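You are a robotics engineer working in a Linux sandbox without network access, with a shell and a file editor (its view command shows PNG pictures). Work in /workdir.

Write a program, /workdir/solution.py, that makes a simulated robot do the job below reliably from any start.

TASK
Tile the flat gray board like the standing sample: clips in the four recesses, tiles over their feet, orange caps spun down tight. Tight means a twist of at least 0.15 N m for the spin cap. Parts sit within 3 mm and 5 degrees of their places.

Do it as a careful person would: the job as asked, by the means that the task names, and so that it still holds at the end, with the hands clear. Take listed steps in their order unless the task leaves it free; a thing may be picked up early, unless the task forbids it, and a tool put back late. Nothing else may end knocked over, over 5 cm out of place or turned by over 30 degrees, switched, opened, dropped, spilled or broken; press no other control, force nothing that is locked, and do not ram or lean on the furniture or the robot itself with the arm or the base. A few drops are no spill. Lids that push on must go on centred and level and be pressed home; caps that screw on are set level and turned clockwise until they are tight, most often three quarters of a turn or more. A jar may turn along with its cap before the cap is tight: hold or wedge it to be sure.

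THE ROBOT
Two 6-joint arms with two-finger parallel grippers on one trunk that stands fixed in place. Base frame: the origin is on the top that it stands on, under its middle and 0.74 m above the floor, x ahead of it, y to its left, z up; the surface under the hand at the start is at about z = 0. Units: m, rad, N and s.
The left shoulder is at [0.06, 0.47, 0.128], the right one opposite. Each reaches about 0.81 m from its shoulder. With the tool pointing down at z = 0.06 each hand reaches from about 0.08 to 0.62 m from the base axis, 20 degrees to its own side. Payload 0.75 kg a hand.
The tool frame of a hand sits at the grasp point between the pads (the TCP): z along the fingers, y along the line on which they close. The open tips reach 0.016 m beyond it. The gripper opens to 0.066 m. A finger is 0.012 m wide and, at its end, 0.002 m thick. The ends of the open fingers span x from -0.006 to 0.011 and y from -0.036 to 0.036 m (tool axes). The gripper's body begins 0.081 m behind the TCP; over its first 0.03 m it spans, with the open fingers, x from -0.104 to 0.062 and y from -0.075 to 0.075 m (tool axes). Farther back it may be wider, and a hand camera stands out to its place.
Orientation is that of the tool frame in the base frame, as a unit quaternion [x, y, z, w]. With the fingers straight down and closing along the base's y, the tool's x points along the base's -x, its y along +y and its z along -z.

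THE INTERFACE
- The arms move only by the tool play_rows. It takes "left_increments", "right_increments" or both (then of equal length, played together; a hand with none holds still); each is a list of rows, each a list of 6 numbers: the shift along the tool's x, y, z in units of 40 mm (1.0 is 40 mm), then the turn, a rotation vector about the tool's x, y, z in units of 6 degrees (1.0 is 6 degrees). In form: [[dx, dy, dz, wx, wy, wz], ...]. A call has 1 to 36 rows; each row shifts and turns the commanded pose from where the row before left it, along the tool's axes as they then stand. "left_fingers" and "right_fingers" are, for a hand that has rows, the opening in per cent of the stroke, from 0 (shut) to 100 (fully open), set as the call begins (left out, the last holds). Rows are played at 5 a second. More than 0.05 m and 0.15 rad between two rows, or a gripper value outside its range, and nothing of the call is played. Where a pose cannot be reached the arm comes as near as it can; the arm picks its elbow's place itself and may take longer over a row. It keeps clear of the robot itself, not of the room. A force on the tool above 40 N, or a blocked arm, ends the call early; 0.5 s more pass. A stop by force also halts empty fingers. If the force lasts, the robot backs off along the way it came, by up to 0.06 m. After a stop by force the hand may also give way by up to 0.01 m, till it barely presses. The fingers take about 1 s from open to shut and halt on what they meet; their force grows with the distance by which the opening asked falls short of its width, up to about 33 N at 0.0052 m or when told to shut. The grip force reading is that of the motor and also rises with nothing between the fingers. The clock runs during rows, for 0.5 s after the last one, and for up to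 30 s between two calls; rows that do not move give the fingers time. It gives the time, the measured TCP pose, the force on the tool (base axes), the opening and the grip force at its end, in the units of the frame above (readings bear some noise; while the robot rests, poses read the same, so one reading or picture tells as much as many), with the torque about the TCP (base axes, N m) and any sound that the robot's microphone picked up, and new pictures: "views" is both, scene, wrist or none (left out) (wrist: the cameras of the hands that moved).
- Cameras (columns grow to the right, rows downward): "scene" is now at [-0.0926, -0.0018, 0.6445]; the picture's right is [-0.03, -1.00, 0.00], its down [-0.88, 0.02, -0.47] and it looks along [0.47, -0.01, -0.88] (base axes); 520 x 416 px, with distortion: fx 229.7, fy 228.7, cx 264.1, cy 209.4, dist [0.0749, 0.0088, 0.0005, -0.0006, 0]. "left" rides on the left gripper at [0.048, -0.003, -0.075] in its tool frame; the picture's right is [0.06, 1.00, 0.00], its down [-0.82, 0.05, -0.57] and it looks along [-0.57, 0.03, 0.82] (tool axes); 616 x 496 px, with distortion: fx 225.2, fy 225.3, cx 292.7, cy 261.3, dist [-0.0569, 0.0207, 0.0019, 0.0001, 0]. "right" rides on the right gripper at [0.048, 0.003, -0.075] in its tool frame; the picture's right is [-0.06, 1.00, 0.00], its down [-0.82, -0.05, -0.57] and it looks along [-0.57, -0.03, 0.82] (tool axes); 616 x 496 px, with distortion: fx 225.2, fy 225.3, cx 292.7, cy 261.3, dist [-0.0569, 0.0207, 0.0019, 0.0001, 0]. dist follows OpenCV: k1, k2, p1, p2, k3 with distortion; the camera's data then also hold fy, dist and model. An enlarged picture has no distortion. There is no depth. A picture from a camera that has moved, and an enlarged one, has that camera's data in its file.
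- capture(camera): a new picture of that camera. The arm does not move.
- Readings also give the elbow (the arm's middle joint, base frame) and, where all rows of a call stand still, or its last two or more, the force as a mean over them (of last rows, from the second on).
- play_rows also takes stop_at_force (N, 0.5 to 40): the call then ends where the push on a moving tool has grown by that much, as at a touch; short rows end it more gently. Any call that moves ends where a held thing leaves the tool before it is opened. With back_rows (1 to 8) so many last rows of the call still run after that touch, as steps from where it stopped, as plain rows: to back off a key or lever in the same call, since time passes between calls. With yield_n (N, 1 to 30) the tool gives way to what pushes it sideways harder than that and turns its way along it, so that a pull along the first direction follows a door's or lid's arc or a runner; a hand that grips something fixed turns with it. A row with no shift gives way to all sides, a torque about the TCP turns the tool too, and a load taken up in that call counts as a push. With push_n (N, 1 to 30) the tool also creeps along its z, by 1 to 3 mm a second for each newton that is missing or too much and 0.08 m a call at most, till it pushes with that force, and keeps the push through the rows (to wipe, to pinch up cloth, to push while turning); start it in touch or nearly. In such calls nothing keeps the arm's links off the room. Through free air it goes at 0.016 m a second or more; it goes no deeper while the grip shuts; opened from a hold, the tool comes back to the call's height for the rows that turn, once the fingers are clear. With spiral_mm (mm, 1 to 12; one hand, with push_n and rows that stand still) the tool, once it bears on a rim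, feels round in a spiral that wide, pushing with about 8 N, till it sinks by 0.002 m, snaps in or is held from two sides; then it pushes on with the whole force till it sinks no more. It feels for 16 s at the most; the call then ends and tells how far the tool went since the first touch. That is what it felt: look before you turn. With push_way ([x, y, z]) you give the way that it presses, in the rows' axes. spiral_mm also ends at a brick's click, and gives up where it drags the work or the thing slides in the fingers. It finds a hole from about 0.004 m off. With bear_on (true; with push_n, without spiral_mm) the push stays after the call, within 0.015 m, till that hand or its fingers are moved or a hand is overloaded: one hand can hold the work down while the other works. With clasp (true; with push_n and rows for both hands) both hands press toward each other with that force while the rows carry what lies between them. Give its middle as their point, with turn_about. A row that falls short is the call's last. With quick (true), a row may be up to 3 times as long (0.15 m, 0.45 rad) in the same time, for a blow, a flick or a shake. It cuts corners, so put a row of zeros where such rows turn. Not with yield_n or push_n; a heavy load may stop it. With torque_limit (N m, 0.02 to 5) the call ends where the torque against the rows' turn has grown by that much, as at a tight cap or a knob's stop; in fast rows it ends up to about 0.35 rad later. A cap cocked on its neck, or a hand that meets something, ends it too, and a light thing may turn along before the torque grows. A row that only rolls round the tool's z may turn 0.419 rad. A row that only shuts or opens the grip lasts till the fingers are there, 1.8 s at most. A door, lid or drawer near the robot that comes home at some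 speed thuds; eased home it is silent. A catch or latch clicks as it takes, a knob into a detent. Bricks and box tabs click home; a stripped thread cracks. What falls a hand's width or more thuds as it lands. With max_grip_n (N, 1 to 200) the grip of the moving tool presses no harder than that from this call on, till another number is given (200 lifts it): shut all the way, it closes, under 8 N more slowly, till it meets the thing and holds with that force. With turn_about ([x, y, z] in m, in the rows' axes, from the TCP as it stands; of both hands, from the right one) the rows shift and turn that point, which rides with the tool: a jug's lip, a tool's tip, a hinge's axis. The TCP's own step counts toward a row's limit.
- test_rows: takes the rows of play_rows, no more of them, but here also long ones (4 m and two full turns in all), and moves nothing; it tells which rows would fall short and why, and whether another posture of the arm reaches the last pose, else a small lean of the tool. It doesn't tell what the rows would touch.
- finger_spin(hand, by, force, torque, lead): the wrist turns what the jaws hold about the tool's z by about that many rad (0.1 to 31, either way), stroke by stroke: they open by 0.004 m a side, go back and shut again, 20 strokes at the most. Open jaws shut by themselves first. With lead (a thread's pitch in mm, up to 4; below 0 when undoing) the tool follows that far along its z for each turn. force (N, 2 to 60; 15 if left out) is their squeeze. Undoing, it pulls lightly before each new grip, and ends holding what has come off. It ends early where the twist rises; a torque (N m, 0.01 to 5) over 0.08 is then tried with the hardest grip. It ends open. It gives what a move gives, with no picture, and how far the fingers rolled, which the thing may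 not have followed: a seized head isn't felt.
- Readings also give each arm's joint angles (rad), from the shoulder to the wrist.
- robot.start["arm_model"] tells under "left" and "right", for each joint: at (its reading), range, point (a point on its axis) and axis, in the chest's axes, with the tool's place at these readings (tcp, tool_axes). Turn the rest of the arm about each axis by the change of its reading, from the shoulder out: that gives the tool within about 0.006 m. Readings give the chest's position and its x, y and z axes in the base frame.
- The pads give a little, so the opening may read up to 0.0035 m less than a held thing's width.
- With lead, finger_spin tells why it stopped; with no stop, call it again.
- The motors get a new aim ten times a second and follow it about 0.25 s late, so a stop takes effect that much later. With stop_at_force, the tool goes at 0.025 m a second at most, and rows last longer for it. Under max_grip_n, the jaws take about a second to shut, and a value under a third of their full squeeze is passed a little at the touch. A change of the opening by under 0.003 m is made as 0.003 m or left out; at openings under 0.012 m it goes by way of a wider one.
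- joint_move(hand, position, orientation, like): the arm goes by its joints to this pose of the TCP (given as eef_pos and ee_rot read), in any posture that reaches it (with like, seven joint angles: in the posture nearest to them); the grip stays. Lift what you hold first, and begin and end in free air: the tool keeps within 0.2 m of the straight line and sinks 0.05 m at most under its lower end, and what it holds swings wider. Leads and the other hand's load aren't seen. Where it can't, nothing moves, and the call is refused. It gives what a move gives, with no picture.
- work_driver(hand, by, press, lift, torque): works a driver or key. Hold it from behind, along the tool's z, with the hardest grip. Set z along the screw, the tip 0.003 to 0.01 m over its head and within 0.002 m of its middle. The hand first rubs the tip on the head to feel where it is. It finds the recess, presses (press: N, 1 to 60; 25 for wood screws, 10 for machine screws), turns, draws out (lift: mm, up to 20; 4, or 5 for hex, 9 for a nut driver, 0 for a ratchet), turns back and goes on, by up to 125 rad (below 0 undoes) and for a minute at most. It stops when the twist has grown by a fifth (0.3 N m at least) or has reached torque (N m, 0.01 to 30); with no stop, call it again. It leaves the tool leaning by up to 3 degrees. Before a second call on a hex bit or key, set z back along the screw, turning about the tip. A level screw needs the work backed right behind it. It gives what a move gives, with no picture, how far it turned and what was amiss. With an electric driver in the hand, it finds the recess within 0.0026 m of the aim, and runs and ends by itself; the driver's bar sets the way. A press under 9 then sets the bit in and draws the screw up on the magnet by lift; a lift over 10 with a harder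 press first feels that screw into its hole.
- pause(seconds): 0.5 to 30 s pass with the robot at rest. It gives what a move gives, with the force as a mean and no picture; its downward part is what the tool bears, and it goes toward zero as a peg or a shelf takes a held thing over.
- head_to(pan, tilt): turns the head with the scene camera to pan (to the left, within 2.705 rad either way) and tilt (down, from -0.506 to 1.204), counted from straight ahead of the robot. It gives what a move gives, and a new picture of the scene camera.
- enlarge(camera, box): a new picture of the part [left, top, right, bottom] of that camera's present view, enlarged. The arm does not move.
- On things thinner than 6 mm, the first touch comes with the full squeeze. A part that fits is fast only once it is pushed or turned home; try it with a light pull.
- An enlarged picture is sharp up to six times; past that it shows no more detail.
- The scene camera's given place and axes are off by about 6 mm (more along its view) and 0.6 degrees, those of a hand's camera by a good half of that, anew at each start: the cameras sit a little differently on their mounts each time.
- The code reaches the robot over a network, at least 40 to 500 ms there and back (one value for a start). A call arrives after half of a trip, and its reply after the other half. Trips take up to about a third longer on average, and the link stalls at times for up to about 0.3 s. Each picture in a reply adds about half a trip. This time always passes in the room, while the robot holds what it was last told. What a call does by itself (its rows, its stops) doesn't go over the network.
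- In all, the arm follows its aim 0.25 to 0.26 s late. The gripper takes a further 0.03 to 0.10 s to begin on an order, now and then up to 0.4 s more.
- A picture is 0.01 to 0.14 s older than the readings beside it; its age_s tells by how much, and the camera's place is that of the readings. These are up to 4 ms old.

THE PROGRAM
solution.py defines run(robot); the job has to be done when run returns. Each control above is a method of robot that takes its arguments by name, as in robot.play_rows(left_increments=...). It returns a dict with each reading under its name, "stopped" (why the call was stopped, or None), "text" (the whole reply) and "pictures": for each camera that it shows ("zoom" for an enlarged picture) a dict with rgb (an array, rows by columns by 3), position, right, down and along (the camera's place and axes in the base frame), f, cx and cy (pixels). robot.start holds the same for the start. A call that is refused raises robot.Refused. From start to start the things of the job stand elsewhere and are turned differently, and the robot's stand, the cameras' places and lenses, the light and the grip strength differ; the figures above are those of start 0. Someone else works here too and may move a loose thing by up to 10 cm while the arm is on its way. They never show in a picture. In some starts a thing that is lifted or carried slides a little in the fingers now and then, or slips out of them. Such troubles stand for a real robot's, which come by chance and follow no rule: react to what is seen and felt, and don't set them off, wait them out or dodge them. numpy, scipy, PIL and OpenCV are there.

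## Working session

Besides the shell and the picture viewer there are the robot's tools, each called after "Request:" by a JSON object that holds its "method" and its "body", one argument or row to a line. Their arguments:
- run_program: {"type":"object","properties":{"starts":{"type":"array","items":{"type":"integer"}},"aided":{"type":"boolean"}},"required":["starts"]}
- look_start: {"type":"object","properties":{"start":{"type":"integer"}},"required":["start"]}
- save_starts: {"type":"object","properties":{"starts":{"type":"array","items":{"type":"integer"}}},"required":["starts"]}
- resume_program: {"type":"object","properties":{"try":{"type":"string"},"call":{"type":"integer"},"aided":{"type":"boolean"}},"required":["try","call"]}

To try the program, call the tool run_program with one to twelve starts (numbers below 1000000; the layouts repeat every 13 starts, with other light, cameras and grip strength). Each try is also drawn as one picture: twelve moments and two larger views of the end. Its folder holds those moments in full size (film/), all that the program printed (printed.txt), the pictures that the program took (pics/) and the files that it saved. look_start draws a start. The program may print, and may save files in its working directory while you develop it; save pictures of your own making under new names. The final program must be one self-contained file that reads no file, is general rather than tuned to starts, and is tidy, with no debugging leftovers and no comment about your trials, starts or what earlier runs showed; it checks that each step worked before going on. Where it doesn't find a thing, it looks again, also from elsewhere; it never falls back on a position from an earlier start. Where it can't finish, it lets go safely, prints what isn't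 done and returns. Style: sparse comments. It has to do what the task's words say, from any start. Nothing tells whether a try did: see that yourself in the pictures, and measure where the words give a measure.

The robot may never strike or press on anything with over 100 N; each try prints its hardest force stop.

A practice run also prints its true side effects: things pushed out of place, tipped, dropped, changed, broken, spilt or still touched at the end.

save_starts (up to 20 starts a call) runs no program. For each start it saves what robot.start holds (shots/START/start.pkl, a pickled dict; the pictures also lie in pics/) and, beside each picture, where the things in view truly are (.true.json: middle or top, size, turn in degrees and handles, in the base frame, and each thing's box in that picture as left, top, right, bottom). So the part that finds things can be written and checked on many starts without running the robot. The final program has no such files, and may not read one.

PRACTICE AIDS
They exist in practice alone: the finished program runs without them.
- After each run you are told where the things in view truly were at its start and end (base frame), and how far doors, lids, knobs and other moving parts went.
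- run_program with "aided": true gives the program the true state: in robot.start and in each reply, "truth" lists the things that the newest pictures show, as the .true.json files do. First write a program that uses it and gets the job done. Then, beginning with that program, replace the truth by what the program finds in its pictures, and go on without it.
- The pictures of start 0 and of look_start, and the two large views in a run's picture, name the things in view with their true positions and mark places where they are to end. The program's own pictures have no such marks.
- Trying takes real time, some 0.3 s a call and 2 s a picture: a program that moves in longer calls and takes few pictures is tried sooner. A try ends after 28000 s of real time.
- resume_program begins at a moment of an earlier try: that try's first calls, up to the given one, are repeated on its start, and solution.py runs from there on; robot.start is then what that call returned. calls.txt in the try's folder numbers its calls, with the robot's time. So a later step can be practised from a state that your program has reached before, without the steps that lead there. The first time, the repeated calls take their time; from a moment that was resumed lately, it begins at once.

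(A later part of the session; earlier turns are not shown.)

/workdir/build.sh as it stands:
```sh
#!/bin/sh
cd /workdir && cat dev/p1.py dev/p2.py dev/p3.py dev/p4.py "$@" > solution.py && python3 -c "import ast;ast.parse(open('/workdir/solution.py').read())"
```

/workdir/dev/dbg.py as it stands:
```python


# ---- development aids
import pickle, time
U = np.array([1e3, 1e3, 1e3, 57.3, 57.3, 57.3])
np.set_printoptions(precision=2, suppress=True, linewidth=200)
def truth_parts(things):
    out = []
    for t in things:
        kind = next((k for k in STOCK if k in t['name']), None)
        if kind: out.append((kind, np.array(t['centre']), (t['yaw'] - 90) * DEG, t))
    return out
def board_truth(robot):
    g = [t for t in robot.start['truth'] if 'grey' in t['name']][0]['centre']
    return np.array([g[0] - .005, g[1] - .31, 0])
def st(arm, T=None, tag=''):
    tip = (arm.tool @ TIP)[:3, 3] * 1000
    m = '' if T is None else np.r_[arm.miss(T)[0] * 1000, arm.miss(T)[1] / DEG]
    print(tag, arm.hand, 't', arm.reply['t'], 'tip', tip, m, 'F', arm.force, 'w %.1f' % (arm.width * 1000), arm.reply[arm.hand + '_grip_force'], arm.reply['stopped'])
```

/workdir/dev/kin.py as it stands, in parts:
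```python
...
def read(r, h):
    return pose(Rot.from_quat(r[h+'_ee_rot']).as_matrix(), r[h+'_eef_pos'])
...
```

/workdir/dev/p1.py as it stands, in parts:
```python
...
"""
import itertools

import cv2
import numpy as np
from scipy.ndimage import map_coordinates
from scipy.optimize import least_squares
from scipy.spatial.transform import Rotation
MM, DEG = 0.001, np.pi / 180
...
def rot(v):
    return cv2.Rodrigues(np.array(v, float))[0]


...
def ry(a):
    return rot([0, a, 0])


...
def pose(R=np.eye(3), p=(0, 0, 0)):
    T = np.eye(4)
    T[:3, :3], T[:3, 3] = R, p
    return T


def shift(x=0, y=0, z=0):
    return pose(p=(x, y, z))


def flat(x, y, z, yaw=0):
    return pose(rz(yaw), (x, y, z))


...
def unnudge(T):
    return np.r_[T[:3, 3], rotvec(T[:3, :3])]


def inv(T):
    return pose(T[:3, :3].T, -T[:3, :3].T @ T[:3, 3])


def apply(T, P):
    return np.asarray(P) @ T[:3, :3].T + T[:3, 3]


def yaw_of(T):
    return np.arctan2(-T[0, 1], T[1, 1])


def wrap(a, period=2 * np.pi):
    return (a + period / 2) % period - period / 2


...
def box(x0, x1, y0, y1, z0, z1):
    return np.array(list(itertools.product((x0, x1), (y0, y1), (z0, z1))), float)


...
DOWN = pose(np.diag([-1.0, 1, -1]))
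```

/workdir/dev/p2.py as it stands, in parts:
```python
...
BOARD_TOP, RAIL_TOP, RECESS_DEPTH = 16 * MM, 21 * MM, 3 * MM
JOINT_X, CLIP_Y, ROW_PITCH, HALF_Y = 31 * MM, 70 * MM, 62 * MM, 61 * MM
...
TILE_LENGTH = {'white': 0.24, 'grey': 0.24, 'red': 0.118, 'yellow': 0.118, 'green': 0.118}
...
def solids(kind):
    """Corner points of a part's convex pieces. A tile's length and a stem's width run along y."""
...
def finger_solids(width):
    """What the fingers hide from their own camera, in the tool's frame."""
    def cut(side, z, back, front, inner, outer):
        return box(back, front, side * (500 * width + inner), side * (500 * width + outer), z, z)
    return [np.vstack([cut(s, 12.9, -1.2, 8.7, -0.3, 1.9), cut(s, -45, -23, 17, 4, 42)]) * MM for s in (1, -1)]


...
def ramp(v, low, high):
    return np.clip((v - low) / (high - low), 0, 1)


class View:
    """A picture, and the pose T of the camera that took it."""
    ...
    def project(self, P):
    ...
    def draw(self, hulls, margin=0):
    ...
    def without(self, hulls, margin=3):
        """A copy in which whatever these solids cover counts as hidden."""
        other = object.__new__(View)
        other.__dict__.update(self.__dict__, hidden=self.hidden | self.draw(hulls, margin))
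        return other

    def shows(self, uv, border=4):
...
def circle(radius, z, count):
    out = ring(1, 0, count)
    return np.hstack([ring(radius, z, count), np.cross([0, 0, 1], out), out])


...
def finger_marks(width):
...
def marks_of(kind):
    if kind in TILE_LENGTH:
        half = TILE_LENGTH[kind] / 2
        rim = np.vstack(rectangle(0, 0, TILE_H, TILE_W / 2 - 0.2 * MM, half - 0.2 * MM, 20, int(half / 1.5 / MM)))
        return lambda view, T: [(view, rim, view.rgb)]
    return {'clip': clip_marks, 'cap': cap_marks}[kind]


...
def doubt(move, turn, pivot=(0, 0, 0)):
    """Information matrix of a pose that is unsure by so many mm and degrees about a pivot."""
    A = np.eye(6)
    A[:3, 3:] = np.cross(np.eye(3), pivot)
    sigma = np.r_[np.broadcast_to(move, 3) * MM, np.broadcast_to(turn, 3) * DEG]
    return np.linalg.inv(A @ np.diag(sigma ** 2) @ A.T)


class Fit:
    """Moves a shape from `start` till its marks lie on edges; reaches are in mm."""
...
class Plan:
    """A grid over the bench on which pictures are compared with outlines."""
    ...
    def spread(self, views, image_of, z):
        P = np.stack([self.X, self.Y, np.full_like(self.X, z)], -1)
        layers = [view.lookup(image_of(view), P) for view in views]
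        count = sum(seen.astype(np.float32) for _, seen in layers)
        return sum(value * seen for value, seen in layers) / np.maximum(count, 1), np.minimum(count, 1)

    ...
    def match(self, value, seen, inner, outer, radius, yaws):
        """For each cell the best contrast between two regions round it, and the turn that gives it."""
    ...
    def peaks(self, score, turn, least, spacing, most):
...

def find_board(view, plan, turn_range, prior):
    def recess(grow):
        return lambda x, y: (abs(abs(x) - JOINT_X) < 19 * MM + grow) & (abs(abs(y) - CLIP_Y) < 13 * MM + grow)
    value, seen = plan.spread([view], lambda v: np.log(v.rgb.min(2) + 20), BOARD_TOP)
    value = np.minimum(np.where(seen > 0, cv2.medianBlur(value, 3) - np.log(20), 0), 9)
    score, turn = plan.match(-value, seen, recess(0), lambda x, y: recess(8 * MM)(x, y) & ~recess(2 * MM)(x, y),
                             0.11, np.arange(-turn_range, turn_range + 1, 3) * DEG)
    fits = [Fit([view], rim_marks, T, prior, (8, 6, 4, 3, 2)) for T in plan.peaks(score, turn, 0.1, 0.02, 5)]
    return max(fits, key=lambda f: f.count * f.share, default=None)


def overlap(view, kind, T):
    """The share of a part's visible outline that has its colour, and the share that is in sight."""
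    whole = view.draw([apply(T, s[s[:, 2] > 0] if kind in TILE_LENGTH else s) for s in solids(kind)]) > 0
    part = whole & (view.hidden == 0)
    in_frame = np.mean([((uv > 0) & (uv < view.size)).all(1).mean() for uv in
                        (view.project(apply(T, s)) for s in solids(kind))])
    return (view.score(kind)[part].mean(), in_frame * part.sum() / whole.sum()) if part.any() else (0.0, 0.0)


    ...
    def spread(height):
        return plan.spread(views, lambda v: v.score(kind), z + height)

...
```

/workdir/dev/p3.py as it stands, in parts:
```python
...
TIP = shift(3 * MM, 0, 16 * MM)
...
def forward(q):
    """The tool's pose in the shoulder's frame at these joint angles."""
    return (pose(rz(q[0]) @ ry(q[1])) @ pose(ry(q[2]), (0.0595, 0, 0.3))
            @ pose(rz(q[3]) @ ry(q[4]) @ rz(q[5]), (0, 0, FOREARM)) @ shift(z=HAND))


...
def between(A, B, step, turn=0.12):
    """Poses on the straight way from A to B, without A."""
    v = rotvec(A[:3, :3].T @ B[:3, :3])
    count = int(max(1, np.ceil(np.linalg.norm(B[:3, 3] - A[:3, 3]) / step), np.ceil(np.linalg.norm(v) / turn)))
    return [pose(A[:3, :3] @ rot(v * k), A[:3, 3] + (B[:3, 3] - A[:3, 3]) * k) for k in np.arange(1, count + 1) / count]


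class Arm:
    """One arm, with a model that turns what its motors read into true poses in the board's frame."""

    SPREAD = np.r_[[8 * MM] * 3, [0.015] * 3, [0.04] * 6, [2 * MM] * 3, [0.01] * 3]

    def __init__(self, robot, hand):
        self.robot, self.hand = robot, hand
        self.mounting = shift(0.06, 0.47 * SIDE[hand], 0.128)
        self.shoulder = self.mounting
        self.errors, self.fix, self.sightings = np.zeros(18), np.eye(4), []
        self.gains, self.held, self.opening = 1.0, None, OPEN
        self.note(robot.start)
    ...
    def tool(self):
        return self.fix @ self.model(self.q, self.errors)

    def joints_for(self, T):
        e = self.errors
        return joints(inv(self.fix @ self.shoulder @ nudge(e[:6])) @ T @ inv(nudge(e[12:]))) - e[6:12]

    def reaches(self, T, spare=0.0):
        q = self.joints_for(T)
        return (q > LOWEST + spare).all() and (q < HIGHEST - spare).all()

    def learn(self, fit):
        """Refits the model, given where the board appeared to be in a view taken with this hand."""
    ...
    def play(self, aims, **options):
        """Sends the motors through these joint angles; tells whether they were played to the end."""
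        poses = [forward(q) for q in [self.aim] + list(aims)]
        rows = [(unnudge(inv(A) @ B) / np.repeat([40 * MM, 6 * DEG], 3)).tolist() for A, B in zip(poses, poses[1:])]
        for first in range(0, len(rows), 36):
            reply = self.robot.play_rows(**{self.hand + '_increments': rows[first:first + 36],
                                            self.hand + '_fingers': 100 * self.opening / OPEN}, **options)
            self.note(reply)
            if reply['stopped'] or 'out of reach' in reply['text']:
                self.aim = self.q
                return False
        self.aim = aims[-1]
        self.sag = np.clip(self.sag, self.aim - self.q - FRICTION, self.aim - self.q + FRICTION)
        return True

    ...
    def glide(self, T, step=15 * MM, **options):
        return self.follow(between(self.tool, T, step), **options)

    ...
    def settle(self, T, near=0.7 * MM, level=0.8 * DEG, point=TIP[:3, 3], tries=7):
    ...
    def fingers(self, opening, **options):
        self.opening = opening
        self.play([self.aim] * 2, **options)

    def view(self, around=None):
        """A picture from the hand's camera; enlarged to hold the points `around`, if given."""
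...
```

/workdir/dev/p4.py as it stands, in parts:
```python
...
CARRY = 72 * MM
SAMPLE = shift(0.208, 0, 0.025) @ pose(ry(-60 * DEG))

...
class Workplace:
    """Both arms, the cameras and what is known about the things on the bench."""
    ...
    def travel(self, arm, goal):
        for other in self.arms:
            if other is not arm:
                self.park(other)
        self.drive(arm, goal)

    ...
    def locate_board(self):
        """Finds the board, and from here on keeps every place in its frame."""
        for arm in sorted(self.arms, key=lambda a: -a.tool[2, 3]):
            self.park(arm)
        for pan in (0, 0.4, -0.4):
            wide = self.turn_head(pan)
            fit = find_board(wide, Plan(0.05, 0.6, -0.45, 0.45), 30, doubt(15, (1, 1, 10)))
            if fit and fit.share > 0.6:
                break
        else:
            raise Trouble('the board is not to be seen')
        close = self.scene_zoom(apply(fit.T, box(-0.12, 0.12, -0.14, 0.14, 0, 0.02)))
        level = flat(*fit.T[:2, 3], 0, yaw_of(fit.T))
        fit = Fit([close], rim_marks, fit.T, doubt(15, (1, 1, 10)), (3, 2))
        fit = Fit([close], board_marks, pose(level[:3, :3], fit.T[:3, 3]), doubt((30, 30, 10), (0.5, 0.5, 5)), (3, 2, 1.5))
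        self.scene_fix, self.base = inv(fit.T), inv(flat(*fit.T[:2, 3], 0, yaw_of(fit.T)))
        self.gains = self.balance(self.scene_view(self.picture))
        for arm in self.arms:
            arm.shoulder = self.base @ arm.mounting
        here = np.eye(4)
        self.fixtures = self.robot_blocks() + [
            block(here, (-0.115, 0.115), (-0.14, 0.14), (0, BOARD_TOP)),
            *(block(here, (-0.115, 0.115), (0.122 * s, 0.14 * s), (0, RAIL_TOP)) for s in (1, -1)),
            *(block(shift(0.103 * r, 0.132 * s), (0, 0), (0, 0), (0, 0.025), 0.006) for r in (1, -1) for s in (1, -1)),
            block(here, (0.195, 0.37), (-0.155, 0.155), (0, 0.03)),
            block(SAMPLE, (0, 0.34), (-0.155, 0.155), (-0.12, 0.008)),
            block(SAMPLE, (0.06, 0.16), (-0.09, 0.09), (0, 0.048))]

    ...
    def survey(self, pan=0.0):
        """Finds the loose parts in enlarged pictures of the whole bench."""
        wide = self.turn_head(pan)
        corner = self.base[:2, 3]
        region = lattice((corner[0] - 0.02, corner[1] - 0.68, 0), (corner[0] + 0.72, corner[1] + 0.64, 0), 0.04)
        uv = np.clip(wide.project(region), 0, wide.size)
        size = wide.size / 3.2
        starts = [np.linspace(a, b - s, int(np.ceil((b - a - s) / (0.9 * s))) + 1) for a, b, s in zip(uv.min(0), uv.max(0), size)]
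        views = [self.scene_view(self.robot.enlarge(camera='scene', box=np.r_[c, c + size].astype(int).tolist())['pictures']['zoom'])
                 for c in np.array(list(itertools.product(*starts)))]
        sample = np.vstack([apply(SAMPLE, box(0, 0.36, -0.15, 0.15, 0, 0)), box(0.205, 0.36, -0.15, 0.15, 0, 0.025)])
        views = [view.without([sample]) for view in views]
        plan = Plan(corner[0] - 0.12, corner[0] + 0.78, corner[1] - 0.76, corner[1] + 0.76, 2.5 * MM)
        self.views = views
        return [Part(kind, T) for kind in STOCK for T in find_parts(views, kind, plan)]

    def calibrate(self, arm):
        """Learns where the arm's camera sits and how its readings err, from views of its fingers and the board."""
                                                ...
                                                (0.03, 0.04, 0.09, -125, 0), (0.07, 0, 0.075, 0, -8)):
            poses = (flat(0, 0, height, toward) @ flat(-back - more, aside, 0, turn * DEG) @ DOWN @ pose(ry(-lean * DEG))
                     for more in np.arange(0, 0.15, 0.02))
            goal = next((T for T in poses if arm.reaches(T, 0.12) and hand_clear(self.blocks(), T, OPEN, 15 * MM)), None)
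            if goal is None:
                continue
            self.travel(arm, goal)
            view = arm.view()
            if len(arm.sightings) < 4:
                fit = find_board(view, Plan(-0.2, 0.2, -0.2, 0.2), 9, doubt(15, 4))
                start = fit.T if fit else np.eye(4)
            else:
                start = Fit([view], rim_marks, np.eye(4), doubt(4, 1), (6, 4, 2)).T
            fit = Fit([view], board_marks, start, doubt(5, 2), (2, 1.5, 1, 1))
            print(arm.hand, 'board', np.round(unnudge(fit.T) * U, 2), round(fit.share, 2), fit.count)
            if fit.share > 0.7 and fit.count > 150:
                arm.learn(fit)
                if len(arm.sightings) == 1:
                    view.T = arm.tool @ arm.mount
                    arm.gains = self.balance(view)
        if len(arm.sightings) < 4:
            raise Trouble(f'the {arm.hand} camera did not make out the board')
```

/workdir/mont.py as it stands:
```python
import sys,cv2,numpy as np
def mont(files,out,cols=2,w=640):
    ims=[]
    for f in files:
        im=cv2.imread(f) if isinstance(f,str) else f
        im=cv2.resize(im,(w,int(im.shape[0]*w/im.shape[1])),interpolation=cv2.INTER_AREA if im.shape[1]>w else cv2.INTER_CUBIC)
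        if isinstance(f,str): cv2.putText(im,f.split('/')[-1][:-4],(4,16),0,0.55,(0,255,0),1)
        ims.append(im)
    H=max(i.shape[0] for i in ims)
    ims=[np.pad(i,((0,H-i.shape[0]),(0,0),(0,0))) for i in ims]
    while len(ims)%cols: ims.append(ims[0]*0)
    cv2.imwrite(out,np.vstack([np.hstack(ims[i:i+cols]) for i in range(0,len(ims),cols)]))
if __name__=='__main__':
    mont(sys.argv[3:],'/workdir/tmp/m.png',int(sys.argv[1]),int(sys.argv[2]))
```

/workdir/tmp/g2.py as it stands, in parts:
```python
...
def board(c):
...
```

View /workdir/tmp/m.png

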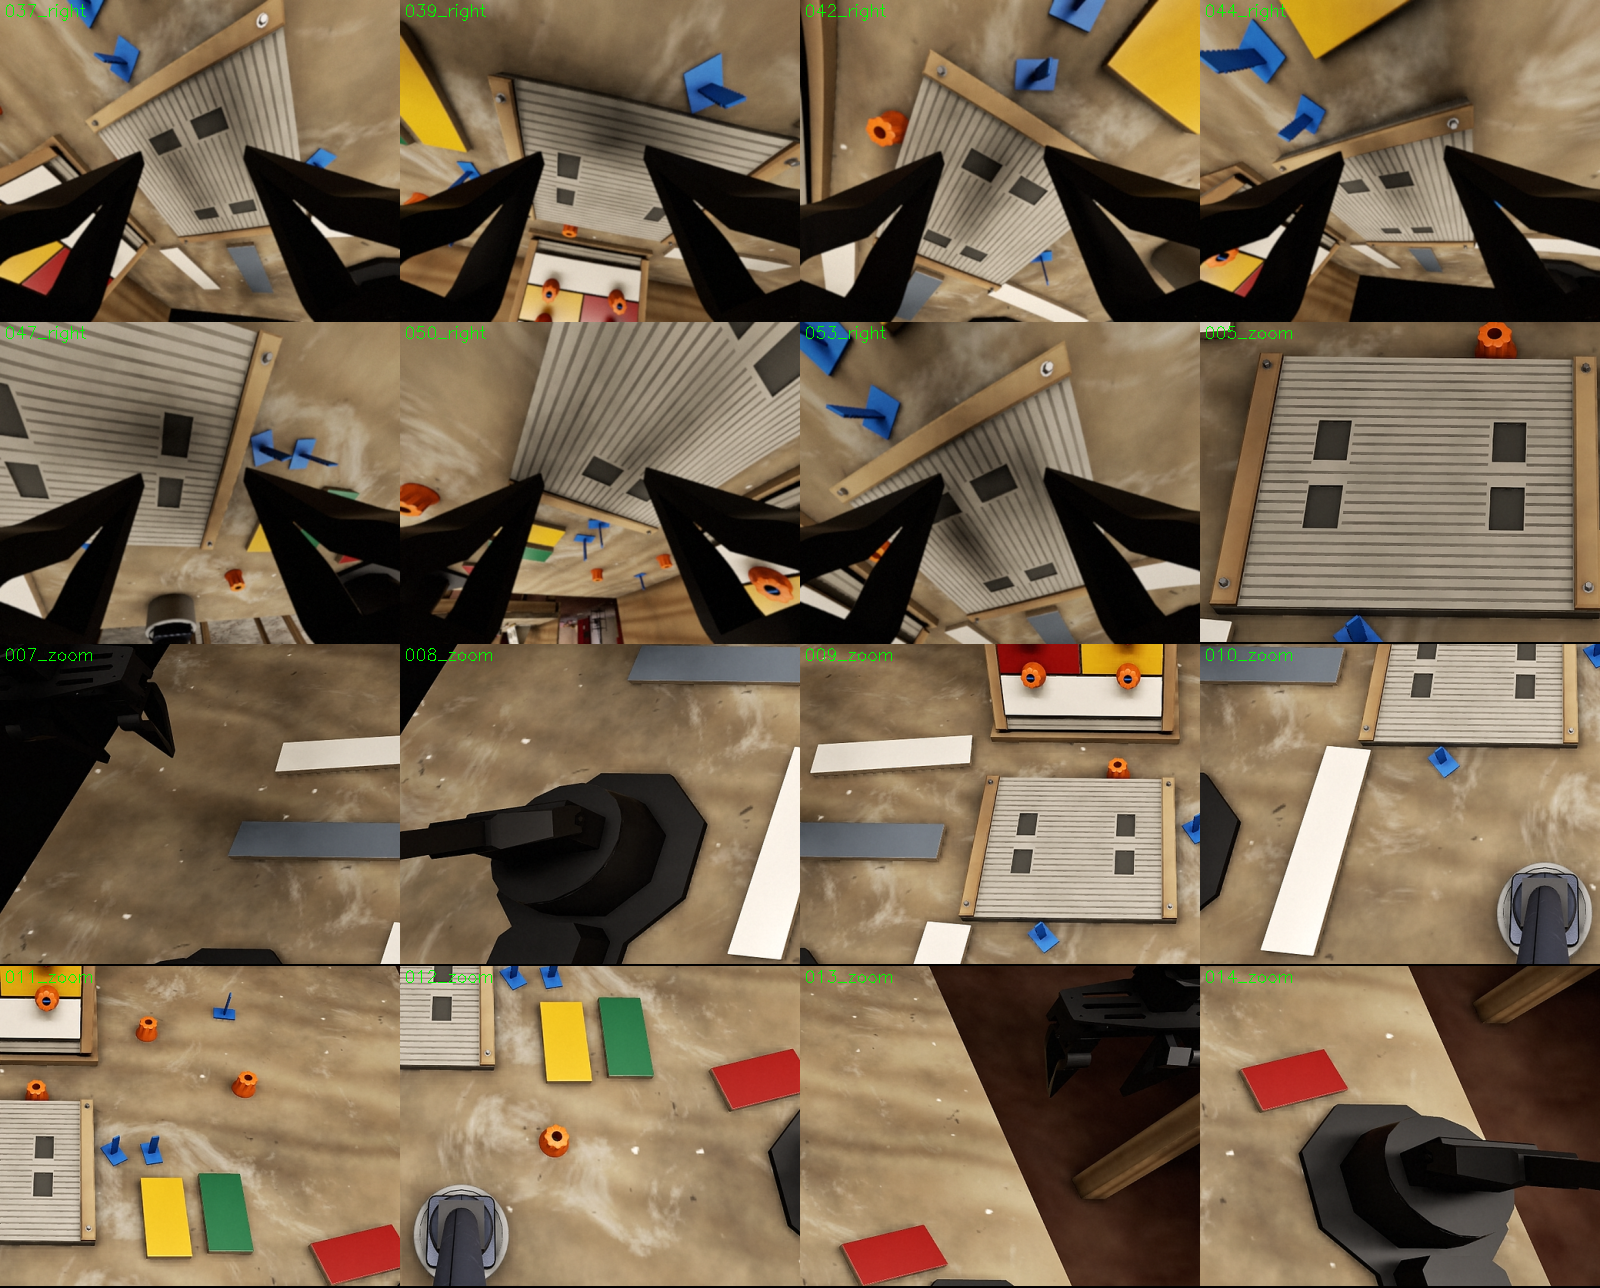

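```bash
cd /workdir && python3 - <<'E'
s=open('dev/p2.py').read()
old=s[s.index("def find_board("):s.index("def overlap(")]
new='''def find_board(view, plan, turns, tilts=(0,)):
    """The board's pose by its four dark recesses; the camera may be tilted by any of these degrees."""
    def recess(grow):
        return lambda x, y: (abs(abs(x) - JOINT_X) < 19 * MM + grow) & (abs(abs(y) - CLIP_Y) < 13 * MM + grow)
    starts = []
    for a, b in itertools.product(tilts, repeat=2):
        tilt = shift(*view.T[:3, 3]) @ pose(rot([a * DEG, b * DEG, 0])) @ shift(*-view.T[:3, 3])
        value, seen = plan.spread([view.moved(tilt @ view.T)], lambda v: v.rgb.min(2), BOARD_TOP)
        around = cv2.morphologyEx(value, cv2.MORPH_CLOSE, np.ones((int(0.044 / plan.cell) | 1,) * 2, np.uint8))
        dark = ramp(1 - (value + 5) / (around + 5), 0.25, 0.55)
        score, turn = plan.match(dark, seen, recess(0), lambda x, y: recess(9 * MM)(x, y) & ~recess(3 * MM)(x, y),
                                 0.11, np.arange(-turns, turns + 1, 4) * DEG)
        starts += [(score.max() - 0.1 * k, inv(tilt) @ T) for k, T in enumerate(plan.peaks(score, turn, 0.1, 0.02, 3))]
    fits = [Fit([view], rim_marks, T, doubt(15, (3, 3, 8) if len(tilts) > 1 else (1, 1, 10)), (9, 7, 5, 3, 2))
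            for _, T in sorted(starts, key=lambda s: -s[0])[:8]]
    return max(fits, key=lambda f: f.count * f.share, default=None)


'''
s=s.replace(old,new)
s=s.replace('''        other = object.__new__(View)
        other.__dict__.update(self.__dict__, hidden=self.hidden | self.draw(hulls, margin))
        return other
''','''        other = copy.copy(self)
        other.hidden = self.hidden | self.draw(hulls, margin)
        return other

    def moved(self, T):
        other = copy.copy(self)
        other.T = T
        return other
''')
open('dev/p2.py','w').write(s)
s=open('dev/p1.py').read()
s=s.replace("import itertools\n","import copy\nimport itertools\n").replace("from scipy.ndimage import map_coordinates\n","")
open('dev/p1.py','w').write(s)
E
cat > dev/off.py <<'E'
exec(''.join(open('/workdir/dev/'+f).read() for f in ('p1.py','p2.py','p3.py','p4.py','dbg.py')))
import json,glob,sys,types
sys.path.insert(0,'/workdir')
from mont import mont
def load(path):
    p=json.load(open(path[:-4]+'.json'));p['rgb']=cv2.imread(path)[...,::-1].copy();return p
def draw_fit(view,marks,T,good=None,scale=1):
    im=cv2.resize(view.rgb.clip(0,255).astype(np.uint8)[...,::-1].copy(),None,fx=scale,fy=scale,interpolation=cv2.INTER_CUBIC)
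    h=cv2.resize(view.hidden,None,fx=scale,fy=scale,interpolation=cv2.INTER_NEAREST)
    cv2.drawContours(im,cv2.findContours(h,cv2.RETR_LIST,cv2.CHAIN_APPROX_NONE)[0],-1,(255,0,255),1)
    if marks is not None:
        for k,u in enumerate(view.project(apply(T,marks[:,:3]))):
            cv2.circle(im,tuple((((u+.5)*scale-.5)*8).astype(int).tolist()),8,(0,255,0) if good is None or good[k] else (0,0,255),-1,cv2.LINE_AA,3)
    return im
E
cat > tmp/t5.py <<'E'
exec(open('dev/off.py').read())
for run,y0 in (('008_start2',.1),('008_start11',-.1)):
  for f in sorted(glob.glob(f'runs/{run}/pics/*_right.png')+glob.glob(f'runs/{run}/pics/*_left.png'))[2:]:
    h=f.split('_')[-1][:-4]
    st0=load(f'runs/{run}/pics/000_{h}.png')
    d=pickle.load(open('shots/2/start.pkl','rb'));a=Arm(types.SimpleNamespace(start=d),h)
    v=View(st0);v.T=a.mount;m=inv(Fit([v],finger_marks(.0659),np.eye(4),doubt(3,.4,a.mount[:3,3]),(9,7,5,3,2,1,1)).T)@a.mount
    v=View(load(f));v.T=shift(-.32,-y0)@v.T;v=v.without([apply(v.T@inv(m),s) for s in finger_solids(.0659)])
    t0=time.time();fit=find_board(v,Plan(-.16,.16,-.18,.18,3*MM),12,(-8,-4,0,4,8))
    fit=Fit([v],board_marks,fit.T,doubt(5,2),(2,1.5,1,1))
    print(f[-13:],unnudge(fit.T)*U,round(fit.share,2),fit.count,round(time.time()-t0,1))
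for s in range(33):
    d=pickle.load(open(f'shots/{s}/start.pkl','rb'));f=find_board(View(d['pictures']['scene']),Plan(.05,.6,-.45,.45),28);print(s,np.round(f.T[:2,3]*1000),round(f.share,2),end='; ')
E
python3 tmp/t5.py
```

```text
/017_left.png [ 1.4  23.61 -3.72  3.25  1.43  1.68] 1.0 708 1.3
/019_left.png [ 5.08 17.76 -1.88  2.91  1.85  1.6 ] 1.0 782 1.3
/022_left.png [ 0.36 20.   -0.61  3.34  1.09  1.66] 1.0 499 1.2
/024_left.png [  2.59  21.9  -10.62   2.91   2.01   1.52] 0.99 568 1.3
/027_left.png [ 2.02 12.79 -0.    3.03  1.    1.66] 1.0 746 1.3
/030_left.png [ 8.15 13.4  -0.69  3.    1.43  1.62] 1.0 764 1.3
/032_left.png [ 2.89 20.37 -0.23  3.44  1.13  1.59] 1.0 737 1.3
037_right.png [-21.34  11.28  13.24   5.07   8.06  -1.84] 1.0 772 1.3
039_right.png [-16.94   4.25   1.22   4.42   8.79  -2.64] 1.0 446 1.3
042_right.png [-13.87   9.55  24.4    5.7    7.25  -2.61] 1.0 764 1.3
044_right.png [-3.46 -0.61 15.02  4.84  7.47 -5.7 ] 0.99 684 1.4
047_right.png [-15.17   5.13  19.15   5.27   7.1   -2.26] 1.0 644 1.4
050_right.png [-13.6    3.4    6.89   4.74   7.7   -2.33] 0.99 616 1.4
053_right.png [-10.39   8.51  17.07   5.5    7.72  -2.99] 0.99 731 1.4
/016_left.png [ 9.63 -1.31 -2.89  1.11 -2.3   1.15] 1.0 765 1.4
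/018_left.png [ 4.76 -3.83 -5.77  1.06 -2.27  1.02] 1.0 736 1.4
/021_left.png [ 9.09  2.75  1.69  0.72 -1.71  1.04] 1.0 456 1.4
/023_left.png [ 6.47 -4.   -1.34  0.7  -1.66  0.18] 1.0 590 1.4
0 [319. 108.] 1.0; 1 [322.   1.] 1.0; 2 [315.  99.] 1.0; 3 [311. -96.] 1.0; 4 [319.  97.] 1.0; 5 [261. -38.] 1.0; 6 [316.   3.] 1.0; 7 [317.  -7.] 1.0; 8 [319. 103.] 1.0; 9 [318.  -4.] 1.0; 10 [ 328. -105.] 1.0; 11 [ 318. -100.] 1.0; 12 [322. -10.] 1.0; 13 [319.  95.] 1.0; 14 [316.  -5.] 1.0; 15 [318.  99.] 1.0; 16 [ 320. -114.] 1.0; 17 [320.  98.] 1.0; 18 [275. -51.] 1.0; 19 [324.   1.] 1.0; 20 [322.  -2.] 1.0; 21 [318. 102.] 1.0; 22 [318.   7.] 1.0; 23 [324. -92.] 1.0; 24 [320. -95.] 1.0; 25 [325. -11.] 1.0; 26 [323.  96.] 1.0; 27 [316.  -2.] 1.0; 28 [316.  97.] 1.0; 29 [ 323. -101.] 1.0; 30 [323. 102.] 1.0; 31 [265. -46.] 1.0; 32 [319.  -9.] 1.0; 
```

```bash
cd /workdir && python3 - <<'E'
s=open('dev/p3.py').read()
s=s.replace("SPREAD = np.r_[[8 * MM] * 3, [0.015] * 3, [0.04] * 6, [2 * MM] * 3, [0.01] * 3]","SPREAD = np.repeat([8 * MM, 0.015, 0.025, 0.06, 1.5 * MM, 0.007], 3)")
s=s.replace('''        poses = [forward(q) for q in [self.aim] + list(aims)]
''','''        poses = [forward(self.aim)]
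        for q in aims:
            poses += between(poses[-1], forward(q), 45 * MM, 0.145)
''')
open('dev/p3.py','w').write(s)
s=open('dev/p4.py').read()
s=s.replace("find_board(wide, Plan(0.05, 0.6, -0.45, 0.45), 30, doubt(15, (1, 1, 10)))","find_board(wide, Plan(0.05, 0.6, -0.45, 0.45), 28)")
old=s[s.index("            if len(arm.sightings) < 4:\n                fit = find_board"):s.index("                arm.learn(fit)")]
new='''            fit = Fit([view], rim_marks, np.eye(4), doubt(4, 1), (8, 6, 4, 2))
            if not arm.sightings or fit.share < 0.85:
                fit = find_board(view, Plan(-0.16, 0.16, -0.18, 0.18, 3 * MM), 12, (-8, -4, 0, 4, 8)) or fit
            fit = Fit([view], board_marks, fit.T, doubt(5, 2), (2, 1.5, 1, 1))
            LOG(arm.hand, 'board', unnudge(fit.T) * U, round(fit.share, 2), fit.count)
            if fit.share > 0.85 and fit.count > 300:
'''
s=s.replace(old,new)
s=s.replace("views = [view.without([sample]) for view in views]","views = [view.without([sample, BOARD]) for view in views]")
s=s.replace("SAMPLE = shift","BOARD = box(-0.115, 0.115, -0.14, 0.14, 0.002, BOARD_TOP)\nSAMPLE = shift")
s+='''
    def sight(self, arm, part, prior, reaches, marks=None):
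        """Fits a part, lying or held, in a close picture; None if it is not where it should be."""
        T = part.T if part.in_hand is None else arm.tool @ part.in_hand
        corners = np.vstack(solids(part.kind))
        view = arm.view(apply(T, box(*np.column_stack([corners.min(0) - 0.012, corners.max(0) + 0.012]).ravel())))
        others = [apply(p.T, s) for p in self.parts if p is not part and p.in_hand is None
                  and p.kind not in TILE_LENGTH and T[2, 3] < p.T[2, 3] + 0.02 for s in solids(p.kind)]
        view = view.without(others + ([BOARD] if T[2, 3] < 5 * MM else []))
        fit = Fit([view], marks or marks_of(part.kind), T, prior, reaches)
        colour, seen = overlap(view, part.kind, fit.T)
        LOG('sight', part.kind, part.in_hand is not None, unnudge(inv(T) @ fit.T) * U, 'share %.2f n %d colour %.2f seen %.2f' % (fit.share, fit.count, colour, seen), getattr(fit, 'sigma', U) * U, view=view, fit=fit)
        return fit if fit.share > 0.6 and fit.count > 15 and colour > 0.3 else None

    def register(self, arm):
        """Corrects the arm's model for the present posture and load, by the board."""
        hulls = [apply(p.T if p.in_hand is None else arm.tool @ p.in_hand, s) for p in self.parts for s in solids(p.kind)]
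        view = arm.view().without(hulls, 6)
        fit = Fit([view], board_marks, np.eye(4), doubt(2, 0.6, arm.tool[:3, 3]), (3, 2, 1.5, 1, 1))
        tip = (arm.tool @ TIP)[:3, 3]
        LOG('register', (apply(inv(fit.T), tip) - tip) * 1000, unnudge(inv(fit.T))[3:] / DEG, 'share %.2f n %d' % (fit.share, fit.count), view=view, fit=fit)
        if fit.share > 0.7 and fit.count > 60:
            arm.fix = inv(fit.T) @ arm.fix
'''
open('dev/p4.py','w').write(s)
s=open('dev/dbg.py').read()
s+='''
SHOTS = [0]
def draw_fit(view, marks, T, good=None, scale=1):
    im = cv2.resize(view.rgb.clip(0, 255).astype(np.uint8)[..., ::-1].copy(), None, fx=scale, fy=scale, interpolation=cv2.INTER_CUBIC)
    h = cv2.resize(view.hidden, None, fx=scale, fy=scale, interpolation=cv2.INTER_NEAREST)
    cv2.drawContours(im, cv2.findContours(h, cv2.RETR_LIST, cv2.CHAIN_APPROX_NONE)[0], -1, (255, 0, 255), 1)
    if marks is not None:
        for k, u in enumerate(view.project(apply(T, marks[:, :3]))):
            cv2.circle(im, tuple((((u + .5) * scale - .5) * 8).astype(int).tolist()), 12, (0, 255, 0) if good is None or good[k] else (0, 0, 255), -1, cv2.LINE_AA, 3)
    return im
def LOG(*a, view=None, fit=None):
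    tag = ''
    if view is not None:
        SHOTS[0] += 1; tag = '#%d' % SHOTS[0]
        cv2.imwrite('v%03d.jpg' % SHOTS[0], draw_fit(view, getattr(fit, 'marks', None), getattr(fit, 'T', None), getattr(fit, 'good', None)))
    print(tag, *a)
def save_state(w, name):
    r = w.robot; w.robot = None
    for a in w.arms: a.robot = None
    v = w.__dict__.pop('views', None)
    pickle.dump({k: v for k, v in w.__dict__.items() if k not in ('arms', 'parts')} | {'A': [a.__dict__ | {'held': None} for a in w.arms], 'P': [p.__dict__ for p in w.parts], 'start': r.start}, open(name, 'wb'))
    w.robot = r
    for a in w.arms: a.robot = r
def load_state(cls, robot, name):
    d = pickle.load(open(name, 'rb')); w = object.__new__(cls)
    robot.start = d.pop('start')
    w.arms, w.parts = [], []
    for a in d.pop('A'): x = object.__new__(Arm); x.__dict__.update(a); x.robot = robot; w.arms.append(x)
    for p in d.pop('P'): x = object.__new__(Part); x.__dict__.update(p); w.parts.append(x)
    w.__dict__.update(d); w.robot = robot
    return w
def truth_of(w, arm, kind, T, B):
    r = w.robot.capture(camera=arm.hand)
    c = [t for t in truth_parts(r['truth']) if t[0] == kind]
    if c:
        t = min(c, key=lambda t: np.linalg.norm((t[1] - B - T[:3, 3])[:2]))
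        print('   TRUTH', kind, (t[1] - B) * 1000, 'yaw', round(wrap(t[2], np.pi) / DEG), 'tilt', t[3]['tilt'], t[3]['foot_top_z'], {k: v for k, v in t[3].items() if k not in ('name', 'centre', 'size', 'yaw', 'tilt', 'foot_top_z', 'box')}, ' est', T[:3, 3] * 1000, round(wrap(yaw_of(T), np.pi) / DEG, 1))
'''
open('dev/dbg.py','w').write(s)
s=open('dev/off.py').read()
s=s[:s.index('def draw_fit')]
open('dev/off.py','w').write(s)
E
cat > dev/x2.py <<'E'
def grip(x, y, z, yaw, lean=0):
    return flat(x, y, z, yaw) @ DOWN @ pose(ry(lean)) @ inv(TIP)
def up(T, h): return shift(z=h) @ T
def best(arm, T, Gs):
    return min((G for G in Gs if arm.reaches(up(T @ G, CARRY))), key=lambda G: abs(arm.joints_for(T @ G)[5]))
def run(robot):
    w = Workplace(robot)
    B = board_truth(robot)
    w.locate_board()
    w.parts = w.survey()
    arm = w.arms[1]
    for a in w.arms: w.calibrate(a)
    save_state(w, 'state.pkl'); print('saved at t', arm.reply['t'])
    # touch test on the board
    T = grip(0, -0.02, 0.0, 90 * DEG)
    w.travel(arm, up(T, 0.07)); st(arm, up(T, 0.07), 'arrive')
    for op in (0.03,):
        arm.fingers(op)
        arm.glide(up(T, 0.024)); st(arm, up(T, 0.024), 'glide'); arm.settle(up(T, 0.024)); st(arm, up(T, 0.024), 'settled')
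        for k in range(14):
            arm.play([arm.aim + arm.joints_for(up(T, 0.019)) - arm.joints_for(up(T, 0.021))]); st(arm, None, 'step')
            if k in (8, 13): w.register(arm); arm.fix = np.eye(4)
        arm.glide(up(T, 0.08)); st(arm, up(T, 0.08), 'up')
    for spot in ((0.317, -0.199), (0.373, -0.153)):
        part = min((p for p in w.parts if p.kind == 'clip'), key=lambda p: np.hypot(*(p.T[:2, 3] + B[:2] - spot)))
        goal = flat(0.0315 * (1 if spot[0] < .35 else -1), -0.07, 0.013)
        G = best(arm, part.T, [grip(0, 0, 0.022, a * DEG) for a in (90, -90)])
        arm.opening = 0.044
        w.travel(arm, up(part.T @ G, CARRY)); st(arm, up(part.T @ G, CARRY), 'hover')
        fit = w.sight(arm, part, doubt((5, 5, 1.5), (0.5, 0.5, 10)), (6, 4, 2.5, 1.5, 1, 1)); part.T = fit.T
        truth_of(w, arm, 'clip', part.T, B)
        arm.glide(up(part.T @ G, 0.03)); st(arm, up(part.T @ G, 0.03), 'low')
        fit = w.sight(arm, part, doubt((2, 2, 1), (0.5, 0.5, 3)), (2.5, 1.5, 1, 1)); part.T = fit.T
        arm.glide(part.T @ G); st(arm, part.T @ G, 'down'); arm.settle(part.T @ G); st(arm, part.T @ G, 'settled')
        arm.fingers(0); st(arm, part.T @ G, 'shut')
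        part.in_hand = inv(arm.tool) @ part.T; arm.held = part
        fit = w.sight(arm, part, doubt(2, 5), (2.5, 1.5, 1, 1))
        arm.glide(up(part.T @ G, CARRY)); st(arm, up(part.T @ G, CARRY), 'lifted')
        fit = w.sight(arm, part, doubt(2, 5), (2.5, 1.5, 1, 1)); part.in_hand = inv(arm.tool) @ fit.T
        goal = min((goal, goal @ flat(0, 0, 0, np.pi)), key=lambda g: abs(arm.joints_for(g @ G)[5]))
        w.travel(arm, up(goal @ G, CARRY - 0.013)); st(arm, up(goal @ G, CARRY - 0.013), 'over')
        w.register(arm)
        for h in (0.015, 0.006):
            T = up(goal @ inv(part.in_hand), h); pt = part.in_hand[:3, 3]
            arm.glide(T); st(arm, T, 'low'); arm.settle(T, 0.5 * MM, point=pt); st(arm, T, 'settled')
            w.register(arm)
            fit = w.sight(arm, part, doubt(2, 5), (2.5, 1.5, 1, 1)); part.in_hand = inv(arm.tool) @ fit.T
            truth_of(w, arm, 'clip', fit.T, B)
        for h in (0.004, 0.002, 0.0):
            T = up(goal @ inv(part.in_hand), h); pt = part.in_hand[:3, 3]
            arm.settle(T, 0.5 * MM, point=pt); st(arm, T, 'h%.0f' % (h * 1000))
        fit = w.sight(arm, part, doubt(2, 5), (2.5, 1.5, 1, 1), seated_marks)
        truth_of(w, arm, 'clip', fit.T, B)
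        arm.fingers(0.03); st(arm, T, 'open')
        part.T = fit.T; part.in_hand = arm.held = None
        arm.glide(up(T, 0.04))
        w.register(arm)
        fit = w.sight(arm, part, doubt(2, 5), (2.5, 1.5, 1, 1), seated_marks); part.T = fit.T
        truth_of(w, arm, 'clip', fit.T, B)
        arm.glide(up(T, CARRY))
E
./build.sh dev/dbg.py dev/x2.py
```

```text
(no output)
```

Request:
{"method": "run_program", "body": {
  "starts": [1],
  "aided": true
}}

```text
start 1: the program ran to its end; ended at 222 s after 184 calls; force stops 0; side effects: none; picture: runs/009_start1/film.png
truly, at the start (base frame, m): red half tile middle [0.376, -0.382, 0.005], turned -105.0 degrees; yellow half tile middle [0.202, -0.225, 0.005], turned 10.0 degrees; white long tile middle [0.114, 0.221, 0.005], turned -115.0 degrees; white long tile middle [0.521, 0.301, 0.005], turned -118.0 degrees; leveling clip middle [0.373, -0.153, 0.022], turned -91.0 degrees; leveling clip middle [0.463, -0.083, 0.022], turned 103.0 degrees; leveling clip middle [0.317, -0.199, 0.022], turned 124.0 degrees; leveling clip middle [0.41, -0.199, 0.022], turned 118.0 degrees; spin cap middle [0.563, -0.229, 0.013], turned -165.0 degrees; spin cap middle [0.183, -0.034, 0.013], turned -14.0 degrees; spin cap middle [0.42, -0.262, 0.013], turned 47.0 degrees; spin cap middle [0.456, -0.481, 0.013], turned 101.0 degrees; green half tile middle [0.255, -0.315, 0.005], turned 0.0 degrees; grey long tile middle [0.325, 0.31, 0.005], turned -90.0 degrees
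truly, at the end (base frame, m): red half tile middle [0.376, -0.382, 0.005], turned -105.0 degrees; yellow half tile middle [0.202, -0.225, 0.005], turned 10.0 degrees; white long tile middle [0.114, 0.221, 0.005], turned -115.0 degrees; white long tile middle [0.521, 0.301, 0.005], turned -118.0 degrees; leveling clip middle [0.288, -0.071, 0.035], turned -90.0 degrees; leveling clip middle [0.463, -0.083, 0.022], turned 103.0 degrees; leveling clip middle [0.351, -0.071, 0.035], turned 90.0 degrees; leveling clip middle [0.41, -0.199, 0.022], turned 118.0 degrees; spin cap middle [0.563, -0.229, 0.013], turned -165.0 degrees; spin cap middle [0.183, -0.034, 0.013], turned -14.0 degrees; spin cap middle [0.42, -0.262, 0.013], turned 47.0 degrees; spin cap middle [0.456, -0.481, 0.013], turned 101.0 degrees; green half tile middle [0.255, -0.315, 0.005], turned 0.0 degrees; grey long tile middle [0.325, 0.31, 0.005], turned -90.0 degrees
 0.26 2.32 1.57 0.42]
lifted right t 185.2 tip [  52.65 -152.67   89.62] [ 0.23 -0.65 -5.25 -0.29  0.26 -0.02] F [ 0.9  0.2 -2. ] w 1.3 25.9 None
#18 sight clip True [ 0.28 -0.39 -0.9  -1.03  0.48 -0.14] share 1.00 n 44 colour 0.98 seen 0.69 [0.04 0.15 0.25 2.31 1.5  0.42]
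over right t 187.3 tip [-32.36 -68.64  96.04] [-0.86  1.36  2.04  0.03 -0.24  0.32] F [-1.1 -1.1  0.5] w 1.3 26.1 None
#19 register [-0.01 -0.02  0.01] [-0.04 -0.04 -0.02] share 1.00 n 328
low right t 189.0 tip [-31.56 -71.24  52.2 ] [ 0.21 -0.7   2.57 -0.04 -0.04  0.1 ] F [0.2 0.7 1.1] w 1.3 26.1 None
settled right t 189.9 tip [-31.46 -70.77  49.31] [ 0.31 -0.22 -0.32 -0.12  0.04  0.1 ] F [-0.6  0.   0.9] w 1.3 26.5 None
#20 register [-0.02 -0.16 -0.02] [-0.03  0.05 -0.03] share 0.99 n 256
#21 sight clip True [ 0.    0.05 -0.15  1.01 -0.39 -0.01] share 1.00 n 44 colour 0.99 seen 0.68 [0.04 0.14 0.24 2.3  1.57 0.41]
   TRUTH clip [-31. -71.  49.] yaw 0 tilt 1 [0.027, 0.071] {}  est [-31.24 -70.39  27.51] 0.1
low right t 191.4 tip [-30.82 -70.9   40.63] [ 0.81 -0.69 -0.15  0.29 -0.05  0.03] F [-2.7 -4.  -0.5] w 1.3 26.3 None
settled right t 197.6 tip [-31.53 -69.37  40.75] [ 0.09  0.84 -0.04  0.04  0.04  0.21] F [ 2.7  5.3 -0.8] w 1.3 26.0 None
#22 register [-0.04  0.72  0.31] [0.04 0.02 0.08] share 1.00 n 251
#23 sight clip True [ 0.06 -0.09  0.46  0.16 -0.    0.03] share 1.00 n 44 colour 0.98 seen 0.68 [0.04 0.14 0.24 2.29 1.59 0.41]
   TRUTH clip [-32. -69.  41.] yaw 0 tilt 0 [0.019, 0.062] {}  est [-31.42 -68.51  19.74] 0.3
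h4 right t 204.2 tip [-31.14 -70.57  38.78] [ 0.54 -0.51  0.46 -0.16  0.14 -0.02] F [-0.1 -1.6  1.1] w 1.3 26.2 None
h2 right t 210.1 tip [-31.47 -70.16  35.07] [ 0.21 -0.11 -1.25 -0.09  0.05  0.12] F [3.6 4.4 2.3] w 1.3 25.6 None
h0 right t 216.1 tip [-31.43 -70.18  35.15] [ 0.25 -0.12  0.83 -0.09 -0.11 -0.04] F [ 0.1 -0.4  4. ] w 1.3 26.4 None
#24 sight clip True [-0.09 -0.31  0.05  0.25 -0.04  0.12] share 1.00 n 30 colour 0.94 seen 0.69 [0.05 0.27 0.31 2.55 1.87 0.47]
   TRUTH clip [-32. -71.  35.] yaw 0 tilt 0 [0.013, 0.056] {}  est [-31.31 -70.47  13.88] 0.1
open right t 218.4 tip [-31.46 -70.3   35.26] [ 0.22 -0.24  0.94 -0.17 -0.03 -0.04] F [-0.8 -0.3 -0.1] w 30.2 0.1 None
#25 register [ 0.1  -0.73 -0.2 ] [0.01 0.04 0.06] share 1.00 n 439
#26 sight clip False [-0.42 -0.84 -0.4   0.53  0.1   0.01] share 1.00 n 62 colour 0.96 seen 1.00 [0.04 0.07 0.23 0.16 0.1  0.17]
   TRUTH clip [-32. -71.  35.] yaw 0 tilt 0 [0.013, 0.056] {}  est [-31.72 -71.31  13.48] 0.1
```

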